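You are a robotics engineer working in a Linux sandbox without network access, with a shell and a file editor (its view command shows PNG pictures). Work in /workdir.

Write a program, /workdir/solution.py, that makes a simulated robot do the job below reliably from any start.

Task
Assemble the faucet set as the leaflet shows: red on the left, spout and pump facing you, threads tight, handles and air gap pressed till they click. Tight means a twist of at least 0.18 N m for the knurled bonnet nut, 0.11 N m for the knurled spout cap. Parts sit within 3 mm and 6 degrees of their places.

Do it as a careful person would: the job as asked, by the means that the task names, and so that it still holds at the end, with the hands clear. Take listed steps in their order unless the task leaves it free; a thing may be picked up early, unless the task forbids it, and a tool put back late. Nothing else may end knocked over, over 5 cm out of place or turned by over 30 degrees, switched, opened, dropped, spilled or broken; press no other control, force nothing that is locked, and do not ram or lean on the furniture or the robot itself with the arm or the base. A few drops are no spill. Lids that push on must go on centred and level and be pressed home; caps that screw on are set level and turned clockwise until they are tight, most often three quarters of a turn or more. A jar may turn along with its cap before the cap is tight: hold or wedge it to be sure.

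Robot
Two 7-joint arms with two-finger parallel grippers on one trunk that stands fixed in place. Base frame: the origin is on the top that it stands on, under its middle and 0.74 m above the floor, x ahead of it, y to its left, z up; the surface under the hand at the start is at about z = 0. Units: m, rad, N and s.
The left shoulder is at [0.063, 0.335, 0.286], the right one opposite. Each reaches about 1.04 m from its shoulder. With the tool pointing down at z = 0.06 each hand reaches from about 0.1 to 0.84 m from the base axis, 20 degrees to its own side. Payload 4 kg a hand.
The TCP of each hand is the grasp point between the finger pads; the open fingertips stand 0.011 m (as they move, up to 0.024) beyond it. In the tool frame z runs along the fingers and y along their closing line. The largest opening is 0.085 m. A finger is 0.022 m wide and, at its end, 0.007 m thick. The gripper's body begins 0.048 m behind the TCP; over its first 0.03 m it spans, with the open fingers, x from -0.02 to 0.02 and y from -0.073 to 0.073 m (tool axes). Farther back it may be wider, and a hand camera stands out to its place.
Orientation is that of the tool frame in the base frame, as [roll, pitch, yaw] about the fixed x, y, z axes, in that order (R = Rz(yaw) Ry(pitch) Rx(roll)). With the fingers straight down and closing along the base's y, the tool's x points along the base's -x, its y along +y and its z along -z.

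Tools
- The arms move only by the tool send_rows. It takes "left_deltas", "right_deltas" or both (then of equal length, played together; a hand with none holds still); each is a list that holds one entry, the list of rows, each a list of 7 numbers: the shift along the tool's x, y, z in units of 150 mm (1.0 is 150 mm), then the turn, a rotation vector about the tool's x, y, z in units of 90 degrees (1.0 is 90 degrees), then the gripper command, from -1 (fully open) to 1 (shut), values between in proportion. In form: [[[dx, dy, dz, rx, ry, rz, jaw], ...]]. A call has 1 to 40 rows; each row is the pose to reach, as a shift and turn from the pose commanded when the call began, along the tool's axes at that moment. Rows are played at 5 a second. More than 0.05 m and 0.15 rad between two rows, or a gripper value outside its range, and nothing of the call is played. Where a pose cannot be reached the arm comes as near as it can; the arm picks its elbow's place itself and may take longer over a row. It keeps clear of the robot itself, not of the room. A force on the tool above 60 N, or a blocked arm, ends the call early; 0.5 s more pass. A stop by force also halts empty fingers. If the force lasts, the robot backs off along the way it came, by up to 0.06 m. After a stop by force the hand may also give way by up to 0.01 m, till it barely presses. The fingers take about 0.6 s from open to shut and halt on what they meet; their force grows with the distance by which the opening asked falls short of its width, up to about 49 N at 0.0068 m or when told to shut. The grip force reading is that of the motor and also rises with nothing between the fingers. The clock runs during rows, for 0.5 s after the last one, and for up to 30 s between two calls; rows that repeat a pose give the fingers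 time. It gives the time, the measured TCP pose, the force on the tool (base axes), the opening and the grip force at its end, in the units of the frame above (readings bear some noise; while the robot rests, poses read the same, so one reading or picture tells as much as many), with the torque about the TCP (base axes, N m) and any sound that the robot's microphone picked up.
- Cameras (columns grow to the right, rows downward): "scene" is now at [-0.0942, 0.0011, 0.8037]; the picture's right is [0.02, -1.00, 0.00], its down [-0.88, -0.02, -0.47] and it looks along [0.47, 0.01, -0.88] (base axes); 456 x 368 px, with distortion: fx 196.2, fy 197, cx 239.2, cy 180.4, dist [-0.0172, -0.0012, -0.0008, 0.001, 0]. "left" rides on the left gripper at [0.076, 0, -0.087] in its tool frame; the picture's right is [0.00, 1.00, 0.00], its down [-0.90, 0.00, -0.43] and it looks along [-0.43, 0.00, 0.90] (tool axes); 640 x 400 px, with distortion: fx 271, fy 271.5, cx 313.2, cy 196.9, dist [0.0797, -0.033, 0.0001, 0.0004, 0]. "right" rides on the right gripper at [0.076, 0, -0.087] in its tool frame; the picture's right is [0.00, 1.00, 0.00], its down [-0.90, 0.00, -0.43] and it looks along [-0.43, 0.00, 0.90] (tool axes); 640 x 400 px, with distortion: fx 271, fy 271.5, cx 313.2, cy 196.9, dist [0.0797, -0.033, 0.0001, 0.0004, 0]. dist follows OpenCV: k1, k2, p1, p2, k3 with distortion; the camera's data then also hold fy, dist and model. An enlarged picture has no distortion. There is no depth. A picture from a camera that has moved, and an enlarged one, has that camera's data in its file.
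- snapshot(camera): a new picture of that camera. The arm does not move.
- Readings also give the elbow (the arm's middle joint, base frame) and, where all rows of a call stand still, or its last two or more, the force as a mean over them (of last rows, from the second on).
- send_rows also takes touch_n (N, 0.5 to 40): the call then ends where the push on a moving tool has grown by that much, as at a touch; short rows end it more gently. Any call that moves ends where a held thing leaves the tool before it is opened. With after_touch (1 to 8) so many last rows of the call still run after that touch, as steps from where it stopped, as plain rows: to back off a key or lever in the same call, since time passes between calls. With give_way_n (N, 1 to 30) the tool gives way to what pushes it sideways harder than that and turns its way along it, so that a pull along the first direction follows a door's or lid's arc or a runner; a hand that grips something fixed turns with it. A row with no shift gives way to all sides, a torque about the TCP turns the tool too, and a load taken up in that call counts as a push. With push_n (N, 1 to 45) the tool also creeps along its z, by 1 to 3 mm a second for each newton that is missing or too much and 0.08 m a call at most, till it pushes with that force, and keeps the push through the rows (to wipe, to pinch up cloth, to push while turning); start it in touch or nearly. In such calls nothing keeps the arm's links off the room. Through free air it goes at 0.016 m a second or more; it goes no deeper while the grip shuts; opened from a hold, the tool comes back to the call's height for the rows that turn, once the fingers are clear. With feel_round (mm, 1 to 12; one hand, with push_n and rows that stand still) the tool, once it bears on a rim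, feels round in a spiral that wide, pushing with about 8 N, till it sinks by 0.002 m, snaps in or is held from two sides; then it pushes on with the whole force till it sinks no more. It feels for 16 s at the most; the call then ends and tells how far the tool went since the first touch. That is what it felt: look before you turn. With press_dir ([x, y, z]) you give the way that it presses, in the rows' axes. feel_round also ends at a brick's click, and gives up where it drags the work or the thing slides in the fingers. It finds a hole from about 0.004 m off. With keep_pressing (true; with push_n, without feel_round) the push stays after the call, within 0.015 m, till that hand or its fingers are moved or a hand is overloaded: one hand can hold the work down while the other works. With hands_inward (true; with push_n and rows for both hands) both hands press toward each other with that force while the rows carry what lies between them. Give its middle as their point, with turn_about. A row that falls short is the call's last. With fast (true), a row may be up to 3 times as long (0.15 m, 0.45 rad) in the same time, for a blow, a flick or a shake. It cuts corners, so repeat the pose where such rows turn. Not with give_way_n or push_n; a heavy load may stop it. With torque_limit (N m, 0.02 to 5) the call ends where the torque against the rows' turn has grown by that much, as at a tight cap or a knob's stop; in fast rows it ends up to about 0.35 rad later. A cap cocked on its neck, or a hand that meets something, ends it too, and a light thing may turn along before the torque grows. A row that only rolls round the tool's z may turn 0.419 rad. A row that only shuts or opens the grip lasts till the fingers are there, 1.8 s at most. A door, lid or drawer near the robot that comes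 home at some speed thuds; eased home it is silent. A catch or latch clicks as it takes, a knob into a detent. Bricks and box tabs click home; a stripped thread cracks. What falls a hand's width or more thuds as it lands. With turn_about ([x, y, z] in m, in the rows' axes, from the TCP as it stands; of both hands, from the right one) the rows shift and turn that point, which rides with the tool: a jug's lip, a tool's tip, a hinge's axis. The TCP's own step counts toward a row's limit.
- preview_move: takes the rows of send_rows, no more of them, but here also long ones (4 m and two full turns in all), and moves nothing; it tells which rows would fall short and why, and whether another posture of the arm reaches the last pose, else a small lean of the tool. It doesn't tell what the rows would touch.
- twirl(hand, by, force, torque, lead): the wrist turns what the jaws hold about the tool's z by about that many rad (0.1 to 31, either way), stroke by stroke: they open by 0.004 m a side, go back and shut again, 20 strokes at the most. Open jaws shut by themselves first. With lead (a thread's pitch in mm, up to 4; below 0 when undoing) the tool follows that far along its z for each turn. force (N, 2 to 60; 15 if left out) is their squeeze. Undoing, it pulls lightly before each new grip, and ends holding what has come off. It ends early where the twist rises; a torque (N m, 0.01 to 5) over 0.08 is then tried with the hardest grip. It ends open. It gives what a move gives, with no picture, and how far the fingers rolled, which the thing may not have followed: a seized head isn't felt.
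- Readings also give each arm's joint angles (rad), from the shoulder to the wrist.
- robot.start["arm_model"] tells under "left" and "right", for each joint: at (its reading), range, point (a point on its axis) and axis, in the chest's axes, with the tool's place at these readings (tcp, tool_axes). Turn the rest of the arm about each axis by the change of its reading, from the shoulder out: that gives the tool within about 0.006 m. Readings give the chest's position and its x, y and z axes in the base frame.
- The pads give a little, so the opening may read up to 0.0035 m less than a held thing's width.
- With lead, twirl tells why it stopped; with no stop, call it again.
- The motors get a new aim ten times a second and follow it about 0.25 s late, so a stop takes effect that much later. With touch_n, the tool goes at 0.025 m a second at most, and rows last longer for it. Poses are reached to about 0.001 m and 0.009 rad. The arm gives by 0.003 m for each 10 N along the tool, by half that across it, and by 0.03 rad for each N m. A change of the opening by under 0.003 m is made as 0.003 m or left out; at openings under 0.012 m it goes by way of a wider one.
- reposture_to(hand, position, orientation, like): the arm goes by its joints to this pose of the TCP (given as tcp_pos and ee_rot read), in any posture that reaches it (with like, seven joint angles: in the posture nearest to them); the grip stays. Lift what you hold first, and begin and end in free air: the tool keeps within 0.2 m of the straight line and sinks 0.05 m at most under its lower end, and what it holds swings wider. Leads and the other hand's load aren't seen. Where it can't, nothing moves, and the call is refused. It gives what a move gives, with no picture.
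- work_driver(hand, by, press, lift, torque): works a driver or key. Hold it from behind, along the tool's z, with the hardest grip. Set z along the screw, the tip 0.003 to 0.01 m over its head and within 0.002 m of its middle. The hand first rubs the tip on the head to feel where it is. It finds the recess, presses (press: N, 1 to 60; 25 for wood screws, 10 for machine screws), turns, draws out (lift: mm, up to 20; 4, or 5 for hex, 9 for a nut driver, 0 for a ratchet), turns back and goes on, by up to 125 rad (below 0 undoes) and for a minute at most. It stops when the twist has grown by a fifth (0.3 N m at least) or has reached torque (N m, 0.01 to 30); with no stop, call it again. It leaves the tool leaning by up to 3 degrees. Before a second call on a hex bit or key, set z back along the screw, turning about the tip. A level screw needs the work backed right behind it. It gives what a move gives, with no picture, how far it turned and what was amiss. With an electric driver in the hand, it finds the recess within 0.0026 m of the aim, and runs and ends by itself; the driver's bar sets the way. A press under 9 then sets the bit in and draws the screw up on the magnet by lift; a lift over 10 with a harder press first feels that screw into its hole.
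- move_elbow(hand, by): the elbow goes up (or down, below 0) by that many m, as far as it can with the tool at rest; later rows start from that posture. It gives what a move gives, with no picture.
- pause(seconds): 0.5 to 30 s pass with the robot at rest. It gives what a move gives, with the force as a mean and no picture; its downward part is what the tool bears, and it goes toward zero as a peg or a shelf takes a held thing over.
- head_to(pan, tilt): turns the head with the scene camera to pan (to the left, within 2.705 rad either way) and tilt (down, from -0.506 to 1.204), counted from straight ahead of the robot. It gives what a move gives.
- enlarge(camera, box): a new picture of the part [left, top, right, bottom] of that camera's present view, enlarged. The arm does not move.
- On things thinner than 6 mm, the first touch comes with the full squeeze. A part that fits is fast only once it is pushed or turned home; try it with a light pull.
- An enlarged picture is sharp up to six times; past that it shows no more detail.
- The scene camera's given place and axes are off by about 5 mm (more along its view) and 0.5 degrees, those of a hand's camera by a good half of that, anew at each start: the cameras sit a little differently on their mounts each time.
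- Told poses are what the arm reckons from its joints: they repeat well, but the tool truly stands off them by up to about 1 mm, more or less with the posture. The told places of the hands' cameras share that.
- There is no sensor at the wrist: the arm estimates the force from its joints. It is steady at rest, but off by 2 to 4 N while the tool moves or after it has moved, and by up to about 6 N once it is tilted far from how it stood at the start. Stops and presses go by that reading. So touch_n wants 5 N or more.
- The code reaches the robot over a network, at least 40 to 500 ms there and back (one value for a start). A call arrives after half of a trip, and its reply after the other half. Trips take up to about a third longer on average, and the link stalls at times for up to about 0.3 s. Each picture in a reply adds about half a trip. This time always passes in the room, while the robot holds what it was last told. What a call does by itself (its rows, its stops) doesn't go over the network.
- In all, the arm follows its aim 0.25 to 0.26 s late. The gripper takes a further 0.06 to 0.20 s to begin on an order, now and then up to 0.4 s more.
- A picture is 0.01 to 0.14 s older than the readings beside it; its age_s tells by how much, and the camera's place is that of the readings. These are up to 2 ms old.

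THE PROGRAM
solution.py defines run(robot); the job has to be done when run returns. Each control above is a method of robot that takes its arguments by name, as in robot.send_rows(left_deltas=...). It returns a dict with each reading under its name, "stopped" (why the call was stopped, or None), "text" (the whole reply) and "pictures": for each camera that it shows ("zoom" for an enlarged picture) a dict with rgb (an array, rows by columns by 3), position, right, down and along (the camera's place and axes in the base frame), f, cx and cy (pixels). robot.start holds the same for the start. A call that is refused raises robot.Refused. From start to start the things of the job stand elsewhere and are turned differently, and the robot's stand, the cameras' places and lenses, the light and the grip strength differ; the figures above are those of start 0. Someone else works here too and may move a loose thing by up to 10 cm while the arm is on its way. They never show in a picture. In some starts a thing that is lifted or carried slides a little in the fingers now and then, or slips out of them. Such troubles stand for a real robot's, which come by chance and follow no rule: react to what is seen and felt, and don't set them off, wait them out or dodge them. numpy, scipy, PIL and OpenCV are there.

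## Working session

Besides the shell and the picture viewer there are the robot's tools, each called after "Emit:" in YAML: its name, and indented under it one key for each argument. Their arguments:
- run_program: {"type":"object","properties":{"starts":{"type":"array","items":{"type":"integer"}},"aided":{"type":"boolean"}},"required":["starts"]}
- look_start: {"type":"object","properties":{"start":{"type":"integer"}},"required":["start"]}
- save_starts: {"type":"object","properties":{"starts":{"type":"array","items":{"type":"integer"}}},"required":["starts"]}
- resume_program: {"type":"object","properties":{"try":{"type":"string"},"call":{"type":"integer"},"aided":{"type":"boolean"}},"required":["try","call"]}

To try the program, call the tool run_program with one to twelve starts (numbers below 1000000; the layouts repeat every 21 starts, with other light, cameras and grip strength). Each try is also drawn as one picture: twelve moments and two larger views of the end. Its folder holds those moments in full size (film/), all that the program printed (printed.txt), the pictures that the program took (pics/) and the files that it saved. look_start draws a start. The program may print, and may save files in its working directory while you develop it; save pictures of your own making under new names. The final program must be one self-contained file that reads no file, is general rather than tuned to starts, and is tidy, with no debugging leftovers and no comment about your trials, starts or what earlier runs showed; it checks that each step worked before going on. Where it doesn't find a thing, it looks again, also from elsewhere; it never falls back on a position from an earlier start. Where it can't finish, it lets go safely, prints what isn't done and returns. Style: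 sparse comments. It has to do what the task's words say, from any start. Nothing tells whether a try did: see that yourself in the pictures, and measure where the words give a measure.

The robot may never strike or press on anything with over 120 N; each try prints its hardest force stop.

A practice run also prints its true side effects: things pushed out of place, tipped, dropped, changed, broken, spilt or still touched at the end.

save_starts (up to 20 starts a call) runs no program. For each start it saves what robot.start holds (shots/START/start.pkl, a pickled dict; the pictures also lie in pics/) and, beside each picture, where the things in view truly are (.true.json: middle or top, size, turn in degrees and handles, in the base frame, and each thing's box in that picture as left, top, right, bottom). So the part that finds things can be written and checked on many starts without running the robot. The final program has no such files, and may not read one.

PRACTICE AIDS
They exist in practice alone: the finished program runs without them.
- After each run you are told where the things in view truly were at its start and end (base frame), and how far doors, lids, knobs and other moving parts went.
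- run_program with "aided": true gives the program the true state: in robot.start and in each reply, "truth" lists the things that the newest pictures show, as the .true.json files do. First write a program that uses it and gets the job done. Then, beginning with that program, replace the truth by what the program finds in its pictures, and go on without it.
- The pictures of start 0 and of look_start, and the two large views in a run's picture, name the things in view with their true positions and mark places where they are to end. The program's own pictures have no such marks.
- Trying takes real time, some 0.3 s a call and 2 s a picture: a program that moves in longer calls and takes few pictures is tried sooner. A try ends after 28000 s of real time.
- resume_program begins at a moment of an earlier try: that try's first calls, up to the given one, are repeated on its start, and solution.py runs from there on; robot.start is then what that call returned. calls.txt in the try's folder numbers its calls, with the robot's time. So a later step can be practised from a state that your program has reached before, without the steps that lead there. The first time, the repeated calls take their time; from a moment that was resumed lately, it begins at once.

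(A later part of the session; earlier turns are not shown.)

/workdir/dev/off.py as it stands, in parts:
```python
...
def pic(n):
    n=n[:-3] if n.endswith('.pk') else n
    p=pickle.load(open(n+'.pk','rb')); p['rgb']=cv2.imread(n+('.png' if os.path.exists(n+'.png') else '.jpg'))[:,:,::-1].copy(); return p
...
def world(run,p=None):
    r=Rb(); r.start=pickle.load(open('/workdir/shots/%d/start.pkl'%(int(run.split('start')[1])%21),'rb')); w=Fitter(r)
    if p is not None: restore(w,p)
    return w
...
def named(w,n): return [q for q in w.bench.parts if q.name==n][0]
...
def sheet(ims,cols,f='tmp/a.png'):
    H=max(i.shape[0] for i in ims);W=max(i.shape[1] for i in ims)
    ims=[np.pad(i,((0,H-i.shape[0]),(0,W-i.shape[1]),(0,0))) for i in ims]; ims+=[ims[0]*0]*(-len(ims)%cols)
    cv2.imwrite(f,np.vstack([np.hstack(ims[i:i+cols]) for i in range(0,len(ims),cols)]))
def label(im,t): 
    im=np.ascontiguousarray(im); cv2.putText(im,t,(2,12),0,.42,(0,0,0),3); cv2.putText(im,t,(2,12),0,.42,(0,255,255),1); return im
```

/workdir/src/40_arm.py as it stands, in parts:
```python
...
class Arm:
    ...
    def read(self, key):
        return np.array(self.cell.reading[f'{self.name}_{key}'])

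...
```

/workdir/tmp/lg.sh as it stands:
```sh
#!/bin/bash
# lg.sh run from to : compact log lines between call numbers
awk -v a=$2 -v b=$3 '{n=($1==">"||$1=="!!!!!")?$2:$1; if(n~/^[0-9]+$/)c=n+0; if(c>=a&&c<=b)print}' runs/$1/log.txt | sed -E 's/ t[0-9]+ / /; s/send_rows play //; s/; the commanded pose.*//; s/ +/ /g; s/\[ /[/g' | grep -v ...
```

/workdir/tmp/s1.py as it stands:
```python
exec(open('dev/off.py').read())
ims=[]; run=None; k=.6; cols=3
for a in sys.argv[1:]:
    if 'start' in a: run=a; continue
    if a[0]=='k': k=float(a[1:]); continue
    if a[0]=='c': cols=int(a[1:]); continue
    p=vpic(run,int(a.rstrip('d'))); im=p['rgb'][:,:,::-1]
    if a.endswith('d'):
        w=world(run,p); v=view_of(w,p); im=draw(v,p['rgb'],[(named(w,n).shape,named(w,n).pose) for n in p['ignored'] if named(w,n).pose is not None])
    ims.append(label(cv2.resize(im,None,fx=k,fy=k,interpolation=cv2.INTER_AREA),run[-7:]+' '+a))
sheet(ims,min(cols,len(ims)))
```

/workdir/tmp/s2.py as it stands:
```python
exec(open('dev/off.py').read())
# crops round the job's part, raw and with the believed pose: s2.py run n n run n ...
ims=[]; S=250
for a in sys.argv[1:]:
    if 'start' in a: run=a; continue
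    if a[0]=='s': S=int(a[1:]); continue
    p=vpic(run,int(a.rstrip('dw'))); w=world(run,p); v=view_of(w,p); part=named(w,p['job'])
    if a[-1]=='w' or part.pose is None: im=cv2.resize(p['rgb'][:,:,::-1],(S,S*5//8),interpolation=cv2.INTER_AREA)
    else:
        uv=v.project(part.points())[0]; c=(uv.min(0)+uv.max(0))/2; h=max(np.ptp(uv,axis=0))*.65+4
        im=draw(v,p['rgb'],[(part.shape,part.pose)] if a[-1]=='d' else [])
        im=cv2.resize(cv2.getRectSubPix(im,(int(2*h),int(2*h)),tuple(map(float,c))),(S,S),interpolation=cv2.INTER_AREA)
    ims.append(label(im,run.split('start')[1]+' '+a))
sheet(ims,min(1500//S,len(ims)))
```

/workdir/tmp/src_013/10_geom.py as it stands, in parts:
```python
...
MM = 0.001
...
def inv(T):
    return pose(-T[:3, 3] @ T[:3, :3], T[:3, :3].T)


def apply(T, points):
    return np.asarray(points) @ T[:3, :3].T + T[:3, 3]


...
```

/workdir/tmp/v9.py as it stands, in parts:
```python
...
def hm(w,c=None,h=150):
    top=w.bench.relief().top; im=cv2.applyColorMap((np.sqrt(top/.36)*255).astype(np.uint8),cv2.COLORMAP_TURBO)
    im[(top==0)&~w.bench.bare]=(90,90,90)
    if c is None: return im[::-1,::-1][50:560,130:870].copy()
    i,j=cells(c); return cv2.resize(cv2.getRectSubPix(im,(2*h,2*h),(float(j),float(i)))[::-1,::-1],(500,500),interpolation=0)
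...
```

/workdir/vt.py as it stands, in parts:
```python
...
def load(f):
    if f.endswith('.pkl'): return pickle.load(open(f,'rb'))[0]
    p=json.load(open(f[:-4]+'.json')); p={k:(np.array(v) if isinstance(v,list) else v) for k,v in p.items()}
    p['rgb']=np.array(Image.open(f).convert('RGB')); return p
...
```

```bash
cd /workdir && tmp/lg.sh 014_start61 1280 1365 'feel went|reach_in' 140 | head -50; ls runs/014_start61 | grep -E 'v1(28|29|30).*jpg'; tmp/lg.sh 014_start47 218 282 'feel went|reach_in' 140 | head -30;  ls runs/014_start47 | grep -E 'v02(2|3).*jpg'
```

```text
 > 1280 send_rows acall2 play heard: thud | stopped in row 18 (right hand): the held thing left the tool
!!!!! 1280 air gap cover it slipped out of the fingers
1285 seek air gap cover [190.6 -383.7 -0. ] err[-0.4 -1.7 -0. ] lean 0/180
===== air gap cover real 3110
1288 confirm True like 0.75 0.87 1.00 #0 err[-1.7 -2.1 0.1] lean 0/180
1292 confirm True like 0.71 0.75 1.00 #0 err[-3.1 -1.9 0.2] lean 0/180
1292 approach right w43 open 57 tilt 30 cost 3.5 0.4 seats True at [197.7 -386.5 45.2] slide [0. 0. 0.]
1298 load w42.8 moved [-0.5 1.1 -1. ] [-0.9 11.5 0.3] like 0.77 0.72 0.98 #2 / 0.74 0.76 0.98 #0 err[-1.6 -0.8 1.1] lean 12/180
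 > 1301 reposture_to acall2 jump 
1302 load w42.8 moved [-0. 0. -0.] [0. 0. 0.] like 0.66 0.74 0.98 #0 err[-1. 1. 1.2] lean 0/168
1303 sight_place shift [0.2 -0.3 -0.1] 0.76
1306 load w42.8 moved [-0. 0. -0.] [0. 0. 0.] like 0.66 0.71 0.98 #0 err[-0.9 1.8 1.4] lean 0/168
1307 sight_place shift [0. 0.3 0.1] 0.73
 > 1308 send_rows acall2 play stopped in row 3 (right hand): touch
 push went [0. 0.1 0. ] tip 148.2 foot 129.0 F [-1.6 -2.9 8. ] [-13. -2. -3.]
1316 peck True
 > 1317 send_rows acall2 play stopped in row 2 (right hand): touch
 push went [0.2 -0.2 -0.3] tip 146.1 foot 127.0 F [-0.3 2.3 8.2] [-54. -7. -1.]
1345 peck False
1346 load w42.4 moved [3.2 -0.5 0.5] [0.6 15.5 -0.3] like 0.75 0.92 0.98 #3 / 0.75 0.92 0.98 #0 err[-0.6 0.1 -1.1] lean 16/174
1348 load w42.4 moved [-0. -0. -0.] [0. 0. 0.] like 0.75 0.92 0.98 #0 err[-0.6 0. -0.7] lean 16/174
1348 sink False tilt 41 off [-1. -7.5 49. ] F [-1.2 2.4 -1.6] TRUE [-1. -179. 160.] yaw 52.0 tilt 174 z [0.134, 0.186]
1351 load w42.0 moved [0. 0. -3.] [-0. 2.7 0.1] like 0.79 1.00 0.98 #1 err[0.9 -4.1 0.3] lean 2/158
1354 load w42.0 moved [-3. 0.1 -1.5] [0.1 -15.2 -0.3] like 0.78 0.96 0.98 #6 / 0.77 0.97 0.98 #0 err[0.1 -3. 3. ] lean 15/156
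1357 load w42.0 moved [2.4 0. 5. ] [-0. 13.4 0. ] like 0.74 0.96 0.98 #3 / 0.73 0.96 0.98 #0 err[-0.7 -0.6 -1.2] lean 14/171
1360 load w42.0 moved [2.2 -0.2 -3.9] [0.2 4.9 -0. ] like 0.79 1.00 0.98 #3 / 0.79 1.00 0.98 #0 err[0.5 -5. -1.1] lean 5/158
!!!!! 1360 air gap cover it does not go on
1363 load w42.0 moved [-7.2 0.7 1.2] [-0.7 -19.4 0.6] like 0.80 0.93 0.96 #6 / 0.80 0.93 0.96 #0 err[-2.5 -4.5 -0.3] lean 71/117
v1285_seek.jpg
v1288_confirm.jpg
v1289_spot.jpg
v1292_confirm.jpg
v1298_sight_load.jpg
v1302_sight_load.jpg
v1303_sight_place.jpg
v1306_sight_load.jpg
v1307_sight_place.jpg
!!!!! 218 hot bonnet nut it slipped out of the fingers
223 seek hot bonnet nut [463.1 -23.6 -0. ] err[2.1 0.4 -0. ] lean 0/180
===== hot bonnet nut real 468
226 confirm True like 0.74 0.94 1.00 #0 err[0.5 0.9 -0.1] lean 0/180
230 confirm True like 0.81 0.92 1.00 #0 err[-0.1 1.3 -0.2] lean 0/180
230 approach left w40 open 54 tilt 0 cost 1.1 0.8 seats True at [460.9 -22.7 25.6] slide [0. 0. 0.]
236 load w40.3 moved [-0.3 -0.6 0.2] [0.1 0.4 0. ] like 0.83 0.93 0.98 #0 err[-1.3 0.7 -0.2] lean 0/180
239 load w40.3 moved [-0. 0. 0.] [0. 0. 0.] like 0.81 0.94 0.98 #0 err[-1.3 1.2 -0.6] lean 0/180
240 sight_place shift [-0.6 0.8 0. ] 0.83
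243 load w40.3 moved [-0.4 -0.4 4.6] [0. -36.9 0.1] like 0.89 0.94 0.96 #6 / 0.90 0.94 0.96 #0 err[-1.6 0.9 -4.5] lean 37/180
246 load w40.3 moved [-0.7 1. 3.7] [-0.5 -1.9 -0.1] like 0.85 0.97 0.96 #2 / 0.83 0.97 0.96 #0 err[-1.1 -1.8 -9.4] lean 2/143
247 sight_place shift [0.6 -0.1 0. ] 0.77
250 load w40.3 moved [0. 0. -0.] [0. 0. 0.] like 0.80 0.97 0.96 #0 err[-1.9 -2.1 -8.7] lean 0/142
251 sight_place shift [0.7 -0.3 0. ] 0.73
 > 252 send_rows acall2 play stopped in row 16 (left hand): touch
 push went [1.2 -0.2 -0.9] tip 137.9 foot 130.5 F [0.3 3.5 9.4] [12. 19. -39.]
 > 255 send_rows acall2 play stopped in row 3 (left hand): touch
 push went [0. 0.2 -0.3] tip 137.6 foot 130.2 F [1.6 1.4 8.2] [-2. 17. -52.]
258 peck True
 > 259 send_rows acall2 play stopped in row 4 (left hand): touch
 push went [0. -0.3 -0.1] tip 127.7 foot 120.5 F [0.5 1.2 8.6] [18. 64. -35.]
261 load w39.6 moved [-6.9 -0.7 0.7] [0.4 -6.7 -0. ] like 0.81 0.99 0.80 #4 / 0.85 0.99 0.79 #0 err[1.6 -0.1 -19.4] lean 6/172
261 sink True tilt 39 off [4.5 2.9 4.7] F [0.5 1.2 8.6] TRUE [3. 102. 144.] yaw -30.0 tilt 172 z [0.132, 0.157]
264 inspect True like 0.73 0.88 0.84 #0 off [1. 0.3 3.7] lean 0.2 yaw -134.8 TRUE [3. 103. 139.] yaw -32.0 tilt 152 z [0.119, 0.16]
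267 sight_place shift [1.8 -0.5 -0.2] 0.74
 > 271 twirl acall2 screw heard: thud | fingers rolled: 5.061 | strokes: 3 | stopped: the grip shut on nothing
 twirl went [-1. 0.1 0.9] tip 119.7 F [0.3 1.3 0. ] [2. 24. -15.]
 > 272 twirl acall2 screw fingers rolled: 15.708 | strokes: 6
 twirl went [0.5 0.3 1. ] tip 122.0 F [0.1 1.2 -1.3] [-13. 19. -31.]
 > 273 twirl acall2 screw fingers rolled: 15.708 | strokes: 6
v0223_seek.jpg
v0226_confirm.jpg
v0227_spot.jpg
v0230_confirm.jpg
v0236_sight_load.jpg
v0239_sight_load.jpg
```

```bash
cd /workdir && ls runs/014_start54 | grep -E 'confirm.*jpg' | tail -8 | tr '\n' ' '; python3 tmp/s2.py s300 014_start61 1288 1292 1298 1302 014_start47 226 230 236 014_start46 231 235 014_start48 827 2>&1 | tail -3
```

```text
v0661_confirm.jpg v0665_confirm.jpg v0682_confirm.jpg v0686_confirm.jpg v0722_confirm.jpg v0726_confirm.jpg v0760_confirm.jpg v0764_confirm.jpg     p=vpic(run,int(a.rstrip('dw'))); w=world(run,p); v=view_of(w,p); part=named(w,p['job'])
  File "<string>", line 9, in vpic
IndexError: list index out of range
```

View /workdir/tmp/a.png

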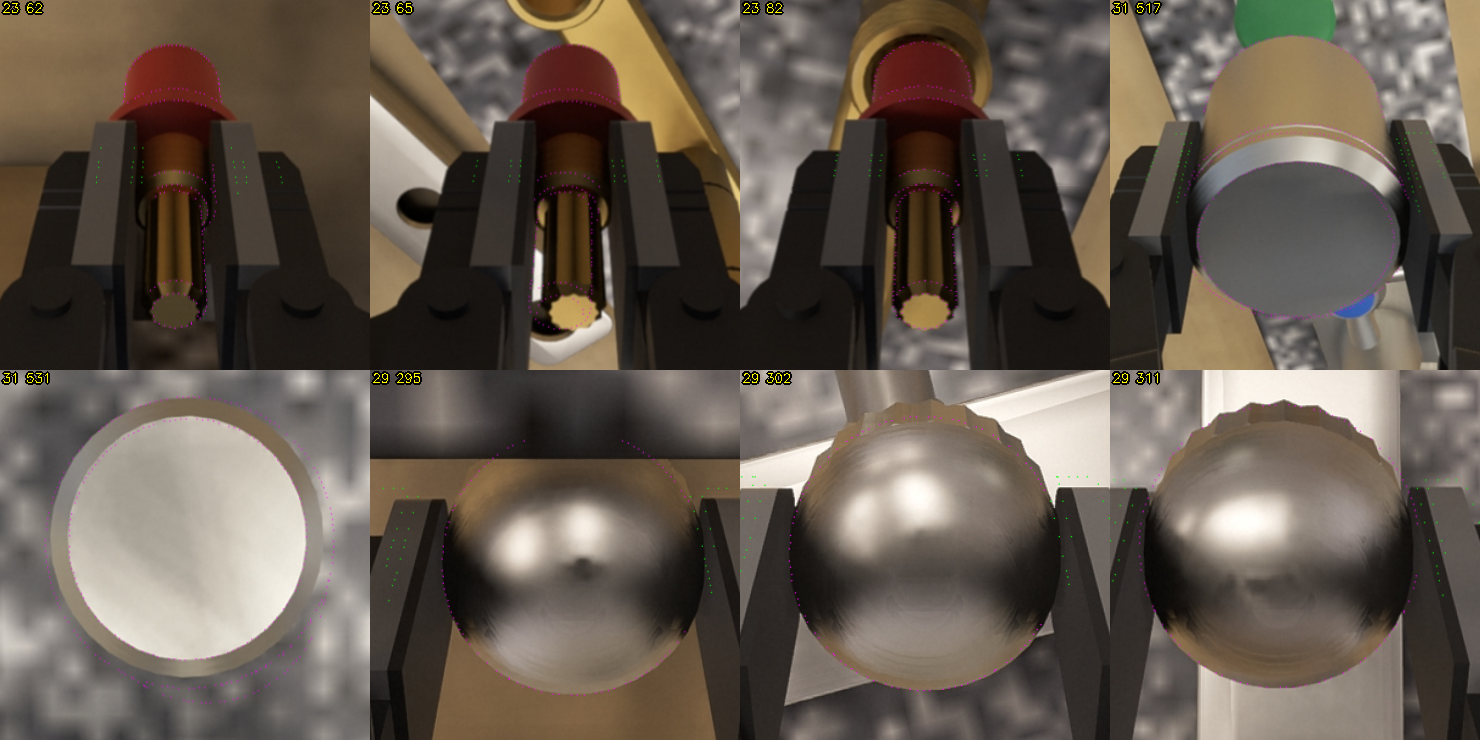

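```bash
cd /workdir && ls runs/014_start46 | grep -E 'v02[23].*confirm.*jpg' | tr '\n' ' '; ls runs/014_start48 | grep -E 'v08[23].*confirm.*jpg' | tr '\n' ' '; python3 tmp/s2.py s300 014_start61 1288 1292 1298 1302 014_start47 226 230 236 014_start53 177 181 187 2>&1 | tail -3
```

```text
v0231_confirm.jpg v0235_confirm.jpg v0830_confirm.jpg v0834_confirm.jpg 
```

View /workdir/tmp/a.png

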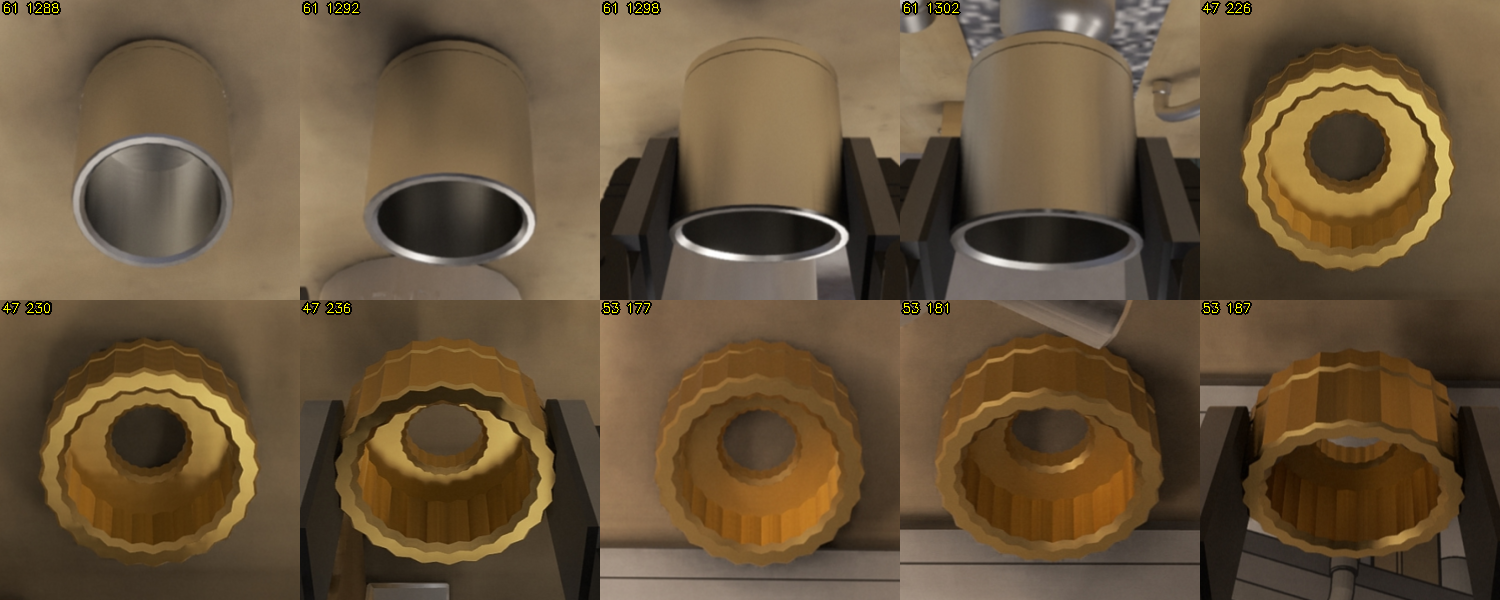

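```bash
cd /workdir && cat > tmp/v11.py <<'E'
exec(open('tmp/v9.py').read().split("if __name__")[0])
ims=[]
for run,n in zip(sys.argv[1::2],sys.argv[2::2]):
    run='014_start'+run if len(run)<4 else run
    f=[f for f in sorted(glob.glob(f'runs/{run}/v*_spot.pk')) if int(f.split('/v')[1][:4])<=int(n)][-1]
    p=pic(f); w=world(run,p); part=named(w,p['job'])
    print(run,f,part.pose is not None and apply(inv(w.bench.pose),part.middle)/MM)
    a=cv2.resize(hm(w,part.middle,100),(280,280),interpolation=0); b=cv2.resize(p['rgb'][:,:,::-1],(448,280),interpolation=cv2.INTER_AREA)
    ims.append(label(np.hstack([a,b]),run[-7:]+' '+n))
sheet(ims,2)
E
python3 tmp/v11.py 42 260 47 760 52 530 55 184 61 980 48 478 48 188 55 504
```

```text
014_start42 runs/014_start42/v0257_spot.pk [171.06 105.35  20.3 ]
014_start47 runs/014_start47/v0758_spot.pk [ 128.18 -107.57   24.97]
014_start52 runs/014_start52/v0527_spot.pk [76.3  67.45 24.99]
014_start55 runs/014_start55/v0181_spot.pk [68.56 91.82 13.15]
014_start61 runs/014_start61/v0980_spot.pk [124.52  75.84  17.54]
014_start48 runs/014_start48/v0475_spot.pk [127.45  16.7   18.33]
014_start48 runs/014_start48/v0185_spot.pk [89.32 45.13 14.15]
014_start55 runs/014_start55/v0502_spot.pk [-81.59  58.58  14.08]
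```

View /workdir/tmp/a.png

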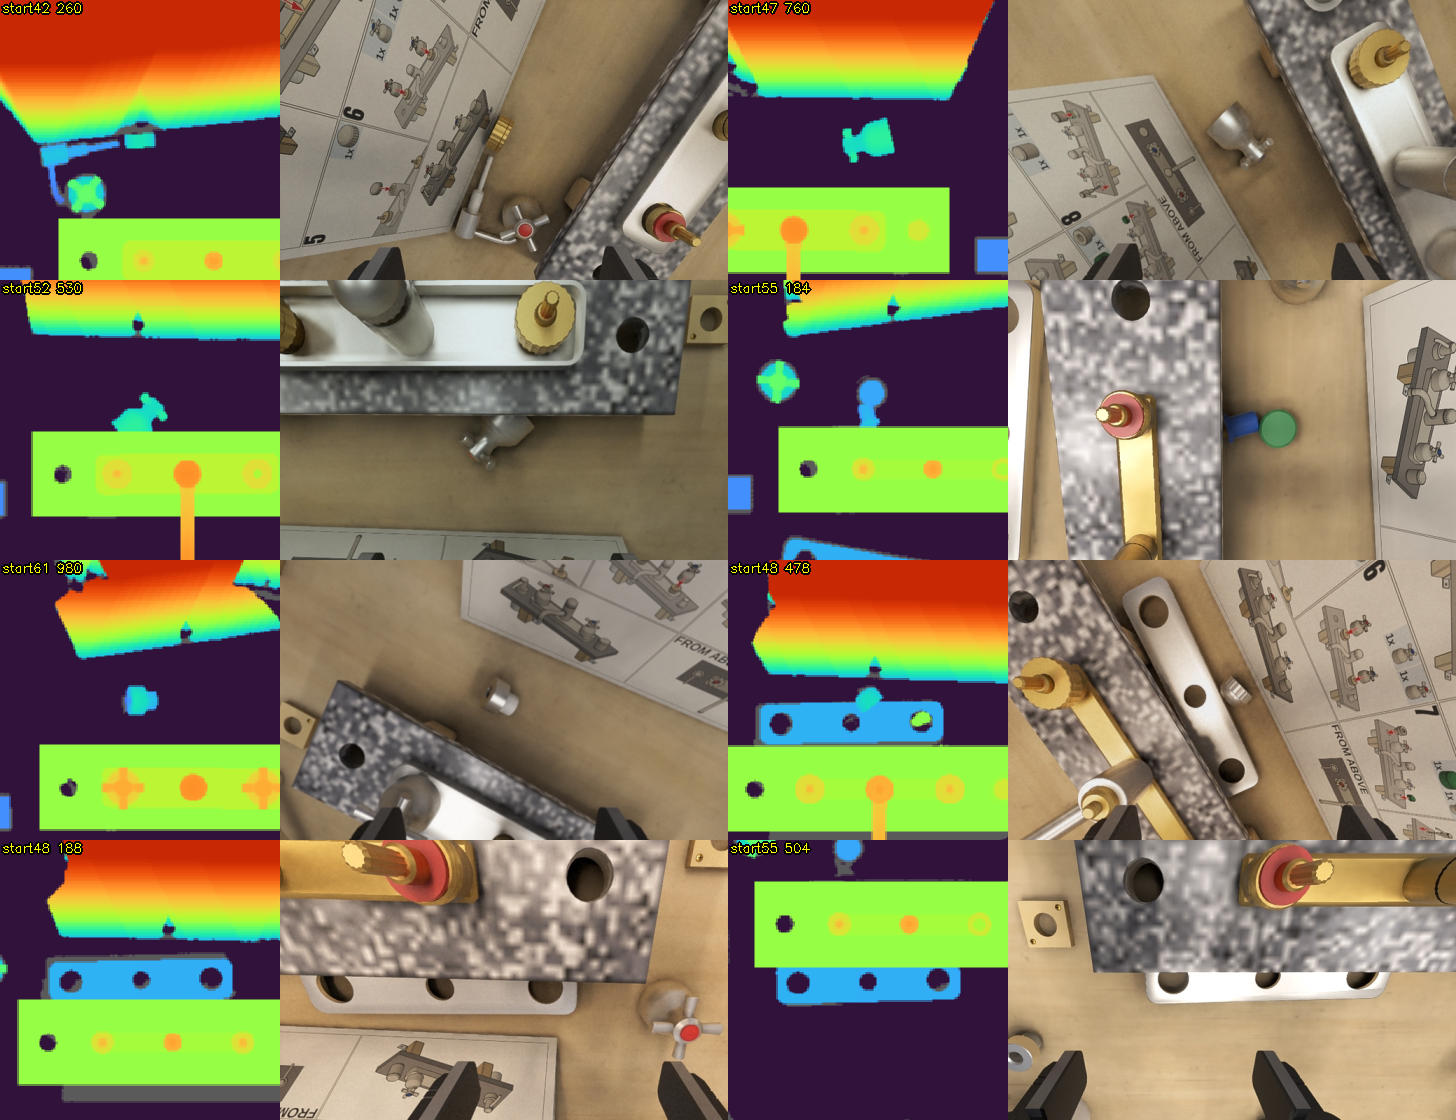

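```bash
cd /workdir && tmp/lg.sh 014_start48 100 215 XXX 170 | head -60; tmp/lg.sh 014_start55 391 445 XXX 170 | head -20
```

```text
102 load w14.1 moved [0. 0. -0.] [0. 0. 0.] like 0.99 1.00 0.52 #0 err[0.3 -0.6 -0.8] lean 0/0
102 sink True tilt 0 off [0.7 -0.3 -0.5] F [-1.9 2.8 7.9] TRUE [0. -100. 126.] yaw 99.0 tilt 0 z [0.094, 0.158]
105 inspect True like 0.96 0.99 0.88 #0 off [0.9 -2. -0.4] lean 0.2 yaw -15.0 TRUE [0. -100. 126.] yaw 99.0 tilt 0 z [0.094, 0.158]
===== deck plate real 271
108 confirm True like 0.69 0.89 1.00 #0 err[-0.1 1.1 0.1] lean 0/0
112 confirm True like 0.88 0.99 0.57 #0 err[-0.8 -0.2 0. ] lean 0/0
116 confirm True like 0.98 0.96 0.15 #0 err[-0.7 -0.3 0. ] lean 0/0
116 approach left w19 open 33 tilt 0 cost 11.9 6.1 seats False at [452.7 223.2 27.6] slide [15. 0. 0.]
118 reach_in miss [0.2 0.3 -0.3]
!!!!! 119 deck plate the fingers did not get it
===== deck plate real 290
124 confirm True like 0.87 0.99 0.57 #0 err[-1. 0.3 -0. ] lean 0/0
128 confirm True like 0.99 0.97 0.16 #0 err[-1.3 -0.2 -0. ] lean 0/0
128 approach left w19 open 33 tilt 0 cost 15.9 10.1 seats False at [452.6 220.3 27.6] slide [15. 0. 0.]
130 reach_in miss [0.2 -0.3 -0.1]
!!!!! 131 deck plate the fingers did not get it
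===== deck plate real 304
139 confirm True like 0.90 0.99 0.54 #0 err[-1.5 -0.5 -0.1] lean 0/0
143 confirm True like 0.68 0.90 0.99 #0 err[-0.7 1.7 0.1] lean 0/0
147 confirm True like 0.72 1.00 1.00 #0 err[2.2 2.9 0.1] lean 0/0
151 confirm True like 0.88 0.99 0.55 #0 err[-1.4 0.4 -0. ] lean 0/0
155 confirm True like 0.68 0.92 0.99 #0 err[-0.5 2. 0. ] lean 0/0
159 confirm True like 0.91 0.99 0.53 #0 err[-1.5 -0.4 -0.1] lean 0/0
!!!!! 160 deck plate there is no way to take it
===== deck plate real 359
165 seek deck plate [455.3 99.7 -0.2] err[0.3 2.7 -0.2] lean 0/0
168 confirm True like 0.94 0.99 0.54 #0 err[-1.5 -0.2 -0.1] lean 0/0
172 confirm True like 0.67 0.93 0.99 #0 err[-0.5 1.6 0.1] lean 0/0
176 confirm True like 0.91 0.99 0.53 #0 err[-1.6 -0.6 -0.1] lean 0/0
180 confirm True like 0.67 0.85 0.99 #0 err[-0.6 1.5 0.2] lean 0/0
184 confirm True like 0.91 0.99 0.53 #0 err[-1.6 -0.5 -0.1] lean 0/0
188 confirm True like 0.67 0.93 0.99 #0 err[-0.4 1.8 0. ] lean 0/0
!!!!! 189 deck plate there is no way to take it
===== deck plate real 411
194 seek deck plate [455. 100. -0.1] err[-0. 3. -0.1] lean 0/0
199 confirm True like 0.89 0.99 0.56 #0 err[-0.5 -0.5 -0.1] lean 0/0
203 confirm True like 0.74 0.90 1.00 #0 err[0.1 1. 0. ] lean 0/0
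207 confirm True like 0.87 0.99 0.56 #0 err[-0.5 -0.7 -0.1] lean 0/0
211 confirm True like 0.98 0.97 0.17 #0 err[-0.6 -1. -0. ] lean 0/0
211 approach left w19 open 33 tilt 0 cost 19.9 14.1 seats False at [452.5 216.5 27.6] slide [15. 0. 0.]
213 reach_in miss [0.4 -0.1 -0.4]
!!!!! 214 deck plate the fingers did not get it
===== deck plate real 449
391 seek deck plate [279.2 62. -0.1] err[-0.8 -1. -0.1] lean 0/0
===== deck plate real 1344
397 confirm True like 0.77 0.95 1.00 #0 err[0.3 -2.4 -0. ] lean 0/0
401 confirm True like 0.78 0.89 0.79 #0 err[0.4 -1.8 -0.1] lean 0/0
401 approach right w19 open 33 tilt 0 cost 11.4 6.0 seats False at [277.1 181.7 27. ] slide [-18.5 7.7 0. ]
403 reach_in miss [-0.1 -0.3 -0.2]
!!!!! 404 deck plate the fingers did not get it
===== deck plate real 1371
409 confirm True like 0.97 1.00 0.44 #0 err[4.6 1.7 -0.2] lean 0/0
413 confirm True like 0.97 1.00 0.44 #0 err[4.6 1.5 -0.2] lean 0/0
417 confirm False like 1.00 1.00 0.11 #0 err[4.6 1.5 -0.2] lean 0/0
420 confirm True like 0.97 1.00 0.44 #0 err[4.6 1.3 -0.2] lean 0/0
424 confirm False like 1.00 1.00 0.10 #0 err[4.6 1.3 -0.2] lean 0/0
427 confirm True like 0.97 1.00 0.45 #0 err[4.5 1.9 -0.2] lean 0/0
431 confirm False like 1.00 1.00 0.10 #0 err[4.5 1.9 -0.2] lean 0/0
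434 confirm True like 0.94 0.99 0.44 #0 err[4.7 2.1 0. ] lean 0/0
438 confirm False like 1.00 1.00 0.10 #0 err[4.7 2.1 0. ] lean 0/0
441 confirm True like 0.96 1.00 0.44 #0 err[4.7 2. -0.1] lean 0/0
445 confirm False like 0.99 1.00 0.09 #0 err[4.7 2. -0.1] lean 0/0
!!!!! 445 deck plate there is no way to take it
```

```bash
cd /workdir && python3 - <<'E'
import json,glob
for s in (6,10,17):
    t=json.load(open(glob.glob(f'shots/{s}/pics/*scene.true.json')[0]))
    t=t if isinstance(t,list) else t.get('things',t)
    for x in t: 
        if s==6 or 'plate' in x['name']: print(s,{k:v for k,v in x.items() if k!='box'})
E
ls runs/014_start48 | grep -E 'v01[0-3].*jpg' | tr '\n' ' '
```

```text
6 {'name': 'hot cartridge', 'centre': [0.29, 0.447, 0.032], 'size': [0.027, 0.027, 0.064], 'yaw': 19.0, 'tilt': 0, 'foot_top_z': [0.0, 0.064]}
6 {'name': 'cold cartridge', 'centre': [0.457, -0.101, 0.032], 'size': [0.027, 0.027, 0.064], 'yaw': 113.0, 'tilt': 0, 'foot_top_z': [0.0, 0.064]}
6 {'name': 'deck plate', 'centre': [0.456, 0.103, 0.01], 'size': [0.26, 0.056, 0.02], 'yaw': -88.0, 'tilt': 0, 'foot_top_z': [0.0, 0.02]}
6 {'name': 'swivel spout', 'centre': [0.436, -0.335, 0.056], 'size': [0.038, 0.202, 0.096], 'yaw': -90.0, 'tilt': 3, 'foot_top_z': [0.002, 0.11]}
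6 {'name': 'soap pump collar', 'centre': [0.202, 0.206, 0.018], 'size': [0.04, 0.038, 0.036], 'yaw': 27.0, 'tilt': 0, 'foot_top_z': [0.0, 0.036]}
6 {'name': 'soap pump', 'centre': [0.505, 0.487, 0.009], 'size': [0.026, 0.087, 0.109], 'yaw': 64.0, 'tilt': 90, 'foot_top_z': [-0.01, 0.028]}
6 {'name': 'knurled bonnet nut', 'centre': [0.197, 0.282, 0.009], 'size': [0.041, 0.041, 0.018], 'yaw': -115.0, 'tilt': 0, 'foot_top_z': [0.0, 0.018]}
6 {'name': 'hot faucet handle', 'centre': [0.472, 0.317, 0.034], 'size': [0.058, 0.058, 0.067], 'yaw': 90.0, 'tilt': 0, 'foot_top_z': [0.0, 0.067]}
6 {'name': 'knurled bonnet nut', 'centre': [0.275, -0.405, 0.009], 'size': [0.041, 0.041, 0.018], 'yaw': -114.0, 'tilt': 0, 'foot_top_z': [0.0, 0.018]}
6 {'name': 'cold faucet handle', 'centre': [0.435, -0.218, 0.034], 'size': [0.058, 0.058, 0.067], 'yaw': 106.0, 'tilt': 0, 'foot_top_z': [0.0, 0.067]}
6 {'name': 'knurled spout cap', 'centre': [0.178, -0.391, 0.012], 'size': [0.037, 0.037, 0.024], 'yaw': -168.0, 'tilt': 0, 'foot_top_z': [0.0, 0.024]}
6 {'name': 'air gap cap', 'centre': [0.396, 0.555, 0.009], 'size': [0.035, 0.035, 0.018], 'yaw': -21.0, 'tilt': 0, 'foot_top_z': [0.0, 0.018]}
6 {'name': 'air gap cover', 'centre': [0.239, -0.289, 0.023], 'size': [0.043, 0.043, 0.046], 'yaw': 123.0, 'tilt': 0, 'foot_top_z': [0.0, 0.046]}
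6 {'name': 'leaflet', 'centre': [0.607, -0.004, 0.133], 'size': [0.42, 0.193, 0.265], 'yaw': -91.0, 'tilt': 0, 'foot_top_z': [0.0, 0.265]}
10 {'name': 'deck plate', 'centre': [0.23, -0.04, 0.01], 'size': [0.26, 0.056, 0.02], 'yaw': 51.0, 'tilt': 0, 'foot_top_z': [0.0, 0.02]}
17 {'name': 'deck plate', 'centre': [0.166, -0.143, 0.01], 'size': [0.26, 0.056, 0.02], 'yaw': -136.0, 'tilt': 0, 'foot_top_z': [0.0, 0.02]}
v0102_sight_load.jpg v0105_inspect.jpg v0108_confirm.jpg v0109_spot.jpg v0112_confirm.jpg v0113_spot.jpg v0116_confirm.jpg v0124_confirm.jpg v0125_spot.jpg v0128_confirm.jpg v0139_confirm.jpg 
```

```bash
cd /workdir && F='feel went|reach_in|touch$|reposture'; tmp/lg.sh 014_start53 335 372 "$F" 135 | head -30; echo; tmp/lg.sh 014_start61 324 440 "$F" 135 | head -56
```

```text
335 sight_place shift [-1.6 1.1 -0.1] 0.85
 push went [-0.7 0.4 -0.7] tip 191.1 foot 162.2 F [-5.5 -2.9 6.5] [11. -30. -8.]
 push went [-2.4 0.1 -3. ] tip 187.3 foot 158.3 F [-6.4 -0.9 6.4] [12. -31. -3.]
 push went [-3.9 0.6 -6.8] tip 176.9 foot 148.1 F [-8.5 -2.4 5.3] [27. -48. -4.]
 push went [-0.9 0.1 -4.7] tip 169.5 foot 141.0 F [-4.1 -2.8 5.4] [47. -51. 7.]
 push went [-0.8 0.2 -5.4] tip 157.0 foot 128.7 F [-5.2 -1.1 5. ] [25. -71. -6.]
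 push went [-0.1 0.1 -0.3] tip 155.1 foot 127.2 F [-5.6 -2.4 6.7] [10. -69. -9.]
354 load w18.0 moved [-3.3 -0.1 0.6] [-1. 45.5 0.1] like 0.97 0.97 1.00 #5 / 0.96 0.97 1.00 #0 err[-1.9 0.3 1.2] lean 46/47
356 load w18.0 moved [-0. -0. -0.] [0. 0. 0.] like 0.96 1.00 1.00 #0 err[-1.8 0.2 1.5] lean 46/46
356 sink False tilt 1 off [0.4 -1.2 140.1] F [-2.5 0. -3.2] TRUE [-91. 0. 217.] yaw -91.0 tilt 46 z [0.111, 0.324]
!!!!! 356 spout it cannot be put there as it sits in the fingers
359 load w18.0 moved [-0. -0. -0.] [0. 0. 0.] like 0.96 0.96 1.00 #0 err[-1.6 -0.1 1.5] lean 44/45
362 lay_down 
===== spout real 917
365 confirm False like 0.21 0.13 1.00 #0 err[1.8 -16.9 -13.9] lean 90/16
369 seek spout [706.6 -312.5 11.9] err[-9.7 -2.6 26.6] lean 3/16

324 seek spout [520.3 -486.6 12.1] err[-0.1 -1.7 -5.3] lean 3/4
===== spout real 791
328 confirm True like 0.78 0.98 0.96 #0 err[5.4 -1.1 -5.3] lean 3/4
332 confirm True like 0.79 0.96 0.91 #0 err[6.9 -0.9 -5.3] lean 3/4
332 approach right w18 open 32 tilt 3 cost 0.3 0.1 seats True at [469.6 -485.9 62.9] slide [0. 0. 0.]
338 load w17.6 moved [-1.2 -0.7 -1. ] [-0.1 -0.9 -0.5] like 0.85 0.92 0.55 #0 err[8.4 -0.9 -3.9] lean 4/4
342 load w17.6 moved [0.6 -0.1 -0. ] [-0.1 -2.7 0.1] like 0.97 0.92 0.53 #1 err[7.4 -1. -3.3] lean 3/3
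343 sight_place shift [1.5 -0.6 -0. ] 0.83
346 load w17.6 moved [-0. 0. -0.] [0. 0. 0.] like 0.97 0.92 0.54 #0 err[6.7 -0.6 -4.3] lean 0/0
347 sight_place shift [1.7 -0.5 -0.1] 0.88
 push went [0. -0.1 -0.4] tip 169.8 foot 143.1 F [2.4 -1.4 6. ] [26. -38. -1.]
 push went [-0.2 -0.2 -0.3] tip 169.6 foot 142.6 F [-0.1 -1.5 7.7] [15. -24. -3.]
379 peck False
380 load w17.6 moved [-0.1 0.2 -0.1] [0.2 -5. 0.3] like 0.91 0.93 0.53 #1 err[8.1 -1.2 -4. ] lean 5/5
382 load w17.6 moved [0.7 -0.1 0.4] [0.1 -0.2 -0.1] like 0.97 0.95 0.52 #1 err[7. -0.5 -3.8] lean 6/6
382 sink False tilt 3 off [3.6 2.6 90.4] F [-1.4 -0.3 -3.2] TRUE [-88. 3. 238.] yaw -90.0 tilt 6 z [0.18, 0.295]
385 load w17.6 moved [-0. 0. -0.] [0. 0. 0.] like 0.95 0.93 0.52 #0 err[6.6 -0.5 -4. ] lean 0/0
386 sight_place shift [1.4 -0.7 -0. ] 0.85
389 load w17.6 moved [-0. 0. -0.] [0. 0. 0.] like 0.97 0.93 0.52 #0 err[7. -0.9 -4.4] lean 0/0
390 sight_place shift [1.4 -0.7 -0. ] 0.84
393 load w17.6 moved [-0. 0. -0.] [0. 0. 0.] like 0.98 0.93 0.52 #0 err[6.8 -0.3 -4.1] lean 0/0
394 sight_place shift [1.4 -0.6 -0. ] 0.88
397 load w17.6 moved [-0. 0. -0.] [0. 0. 0.] like 0.97 0.93 0.52 #0 err[6.8 -0.5 -4.1] lean 0/0
398 sight_place shift [1.5 -0.6 0. ] 0.85
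 push went [0. 0. -0.1] tip 170.4 foot 142.9 F [-0.7 -3.1 8. ] [26. -52. 4.]
429 peck False
430 load w17.6 moved [0.2 0.1 -0. ] [0. -6.5 0.1] like 0.93 0.93 0.52 #1 err[7.3 -0.4 -3.8] lean 7/7
432 load w17.6 moved [-0. 0. -0.] [0. 0. 0.] like 0.91 0.95 0.52 #0 err[6.8 -0.8 -3.5] lean 7/7
432 sink False tilt 8 off [3.3 2.8 91.3] F [-2.4 -0.2 -2.5] TRUE [-89. 3. 237.] yaw -90.0 tilt 7 z [0.177, 0.298]
!!!!! 432 spout it does not go on
435 load w17.6 moved [-1.8 0.4 -1.1] [0. -39.2 -0.5] like 0.59 0.88 0.64 #6 / 0.59 0.88 0.64 #0 err[-13.8 -12.1 -17.6] lean 54/16
438 load w17.6 moved [-0.8 1.2 4.3] [1.1 30.4 0.9] like 0.71 0.96 0.52 #5 / 0.70 0.96 0.52 #0 err[-10.9 -0.4 -10.4] lean 24/16
```

```bash
cd /workdir && tmp/lg.sh 014_start53 318 336 'XXX' 135; python3 tmp/s1.py k0.75 014_start53 334d 335 014_start61 332d 342d 346d 347
```

```text
319 reach_in miss [-0.2 0.4 0.3]
323 load w18.0 moved [0.1 -0.7 -0.1] [-0.1 -0.8 -0.5] like 0.91 0.97 0.60 #0 err[-2.5 -0.1 -0.7] lean 2/3
326 load w18.0 moved [-0. -0. -0.] [0. 0. 0.] like 0.80 0.91 0.61 #0 err[-1.5 -0.2 -0.2] lean 0/1
327 sight_place shift [-1.9 1.2 -0. ] 0.88
330 load w17.6 moved [-0. -0. -0.] [0. 0. 0.] like 0.85 0.91 0.61 #0 err[-2. -0.3 -0.9] lean 0/1
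331 sight_place shift [-1.6 1. -0. ] 0.83
334 load w17.6 moved [-0. -0. -0.] [0. 0. 0.] like 0.84 0.93 0.61 #0 err[-1.4 0.4 -0.1] lean 0/1
335 sight_place shift [-1.6 1.1 -0.1] 0.85
 > 336 send_rows acall2 play stopped in row 12 (right hand): touch
 push went [-0.7 0.4 -0.7] tip 191.1 foot 162.2 F [-5.5 -2.9 6.5] [11. -30. -8.]
```

View /workdir/tmp/a.png

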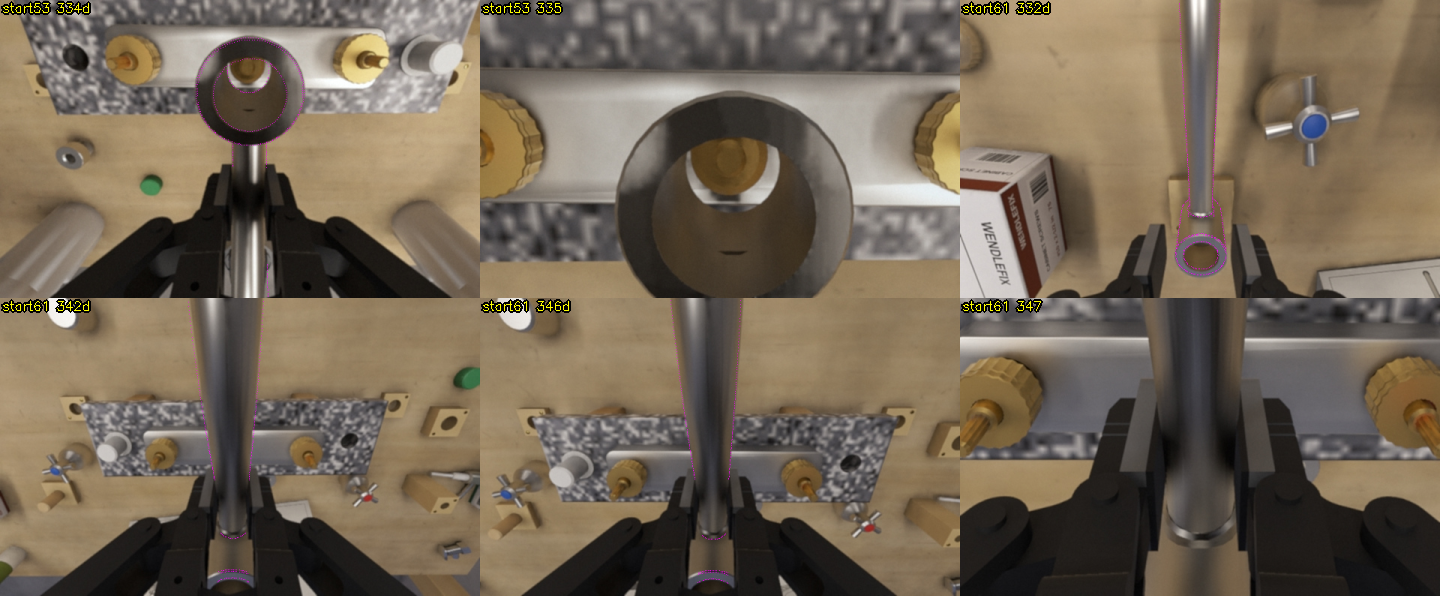

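```bash
cd /workdir && for d in runs/013_* runs/014_*; do echo "## ${d#runs/}: $(awk '/^===== spout real/{f=1} /^===== spout cap/{f=0} f' $d/log.txt | grep -E 'push went|feel went|sink|peck' | sed -E 's/ t[0-9]+ / /; s/ +/ /g; s/\[ /[/g; s/tip [0-9.]+//; s/went//; s/TRUE.*//' | head -4 | cut -c1-85 | tr '\n' ';')"; done | cut -c1-330
```

```text
## 013_start21: 
## 013_start23:  feel  [-1.2 0.7 -80.4]  foot 104.3 F [-2. -0.5 -1.2]; push  [-0.3 0.1 -0.3]  foot 104.3 F [-5.3 -2.2 8.1];328 sink True tilt 2 off [-0.9 0.1 1.4] F [-5.3 -2.2 8.1] ;
## 013_start24:  feel  [0.4 -0.3 -80.2]  foot 103.3 F [-2.3 0.3 3.7]; push  [-0.2 0. -0.3]  foot 103.0 F [-3.2 -0.9 8.1];249 sink True tilt 3 off [0.6 -0.1 -0.3] F [-3.2 -0.9 8.1] ;
## 013_start27: 
## 013_start28:  feel  [-0.3 -0.9 -82.8]  foot 102.8 F [-1.4 -0.6 0.2]; push  [-0.2 0.4 -0.4]  foot 102.4 F [-2.7 -0.4 8.7];301 sink True tilt 0 off [0.4 -0.2 -0.7] F [-2.7 -0.4 8.7] ;
## 013_start29:  feel  [-2.3 -0.9 -22.6]  foot 162.1 F [1.9 0.5 -2.3]; push  [0. -0.2 -41.9]  foot 120.1 F [2.3 -1.3 -1.9]; feel  [0. 0.1 -8.7]  foot 111.2 F [1. -0.8 -2.4]; push  [-0.3 0.4 -9.8]  foot 102.0 F [-5.2 -3.9 9.7];
## 013_start30:  feel  [-1.5 -0.4 -81.6]  foot 102.4 F [-0.9 -2.1 1.8]; push  [-0.3 0. -0.3]  foot 102.2 F [-2.1 -2.8 8. ];238 sink True tilt 1 off [0.2 -0.2 -1.2] F [-2.1 -2.8 8. ] ;
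## 013_start31:  feel  [0.2 0.1 -21.6]  foot 162.3 F [0.2 1.1 -1.6]; push  [-4. 0.3 -4.5]  foot 157.8 F [-6.8 0.9 7.4]; feel  [-2.5 0.2 -4.3]  foot 153.5 F [0.8 -0.2 -2.5]; push  [-4.9 0.5 -10.1]  foot 143.2 F [-8.7 -0.5 6.4];
## 013_start35: 
## 013_start37:  feel  [0.8 0.8 -80.8]  foot 102.5 F [0.3 0.4 1.5]; push  [-0.1 0.4 -0.3]  foot 102.3 F [-0.8 -1.3 9. ];248 sink True tilt 1 off [0.3 0.1 -0.7] F [-0.8 -1.3 9. ] ;
## 013_start38:  feel  [-1.8 -1. -82.4]  foot 101.6 F [1.4 0. 0.5]; push  [-0.6 -0.4 -0.6]  foot 101.0 F [-2.6 -0.9 8.7];267 sink True tilt 2 off [-0.4 -0.5 -1.8] F [-2.6 -0.9 8.7] ;
## 013_start39:  feel  [-2.2 -0.8 -82.6]  foot 103.1 F [-0.8 0.1 -0.1]; push  [-0.7 0.5 -0.6]  foot 102.6 F [-2.1 -1.4 8.3];343 sink True tilt 0 off [0.6 0.2 -0.7] F [-2.1 -1.4 8.3] ;
## 014_start42:  push  [-0.7 0.6 -14.8]  foot 151.8 F [-2.8 0. -0.5] [14. 13. -47.]; push  [0.4 0.6 -10.9]  foot 125.4 F [0.8 0.8 1.9] [29. 23. -66.]; push  [0.1 0. -0.1]  foot 105.2 F [-0.5 0.9 7.7] [1. 22. -49.];501 sink True tilt 45 off [-0.4 -0. 1.2] F [-0.5 0.9 7.7] ;
## 014_start43:  push  [-0.1 0.3 -0.3]  foot 102.7 F [-4.7 -0.8 6.4] [-15. -34. 12.];886 sink True tilt 1 off [-0.2 -0.2 -1.5] F [-4.7 -0.8 6.4] ;
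## 014_start46:  push  [0.3 0.4 -2.5]  foot 99.0 F [-2. -0.7 6.8] [23. -21. -1.];445 sink True tilt 45 off [0.5 -0.1 -5. ] F [-2. -0.7 6.8] ;
## 014_start47:  push  [0. -0.3 -0.2]  foot 106.5 F [2.5 0.3 6.3] [72. -12. 21.];611 sink True tilt 60 off [0. -0.2 1.6] F [2.5 0.3 6.3] ;
## 014_start48:  push  [-1.6 0.2 -2.3]  foot 161.0 F [-6.3 -2. 6.1] [-6. -42. -9.]; push  [-0.4 0.2 -0.8]  foot 158.7 F [-9.4 -2.1 6.5] [-21. -44. -18.]; push  [-4.5 0.1 -8.4]  foot 146.8 F [-9.6 -2.9 5. ] [5. -33. -4.]; push  [-2.3 0.2 -10.1]  foot 134.1 F [-6.4 -2.4 6.6] [-7. -59. -2.];
## 014_start52:  push  [-0.4 0.5 -5.7]  foot 95.5 F [-2.5 -1. 6.3] [-17. -40. 11.];380 sink True tilt 0 off [0.1 -0.1 -8.5] F [-2.5 -1. 6.3] ;
## 014_start53:  push  [-0.7 0.4 -0.7]  foot 162.2 F [-5.5 -2.9 6.5] [11. -30. -8.]; push  [-2.4 0.1 -3. ]  foot 158.3 F [-6.4 -0.9 6.4] [12. -31. -3.]; push  [-3.9 0.6 -6.8]  foot 148.1 F [-8.5 -2.4 5.3] [27. -48. -4.]; push  [-0.9 0.1 -4.7]  foot 141.0 F [-4.1 -2.8 5.4] [47. -51. 7.];
## 014_start54:  push  [0. -0.1 -0.2]  foot 102.9 F [0.1 -1. 7.2] [-9. 0. 2.];413 sink True tilt 1 off [-0.4 0.3 -1.1] F [0.1 -1. 7.2] ;
## 014_start55:  push  [0.2 0.1 -8.1]  foot 159.7 F [1.9 -0.1 1.7] [2. -38. 13.]; push  [1.4 0.2 -1.6]  foot 135.3 F [0.5 -2.6 6. ] [7. -90. -11.];798 peck True; push  [1.5 0.1 -2.7]  foot 132.3 F [3.5 -1.1 5.3] [11. -69. -10.];
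## 014_start57: 
## 014_start61:  push  [0. -0.1 -0.4]  foot 143.1 F [2.4 -1.4 6. ] [26. -38. -1.]; push  [-0.2 -0.2 -0.3]  foot 142.6 F [-0.1 -1.5 7.7] [15. -24. -3.];379 peck False;382 sink False tilt 3 off [3.6 2.6 90.4] F [-1.4 -0.3 -3.2] ;
## 014_start62: 
```

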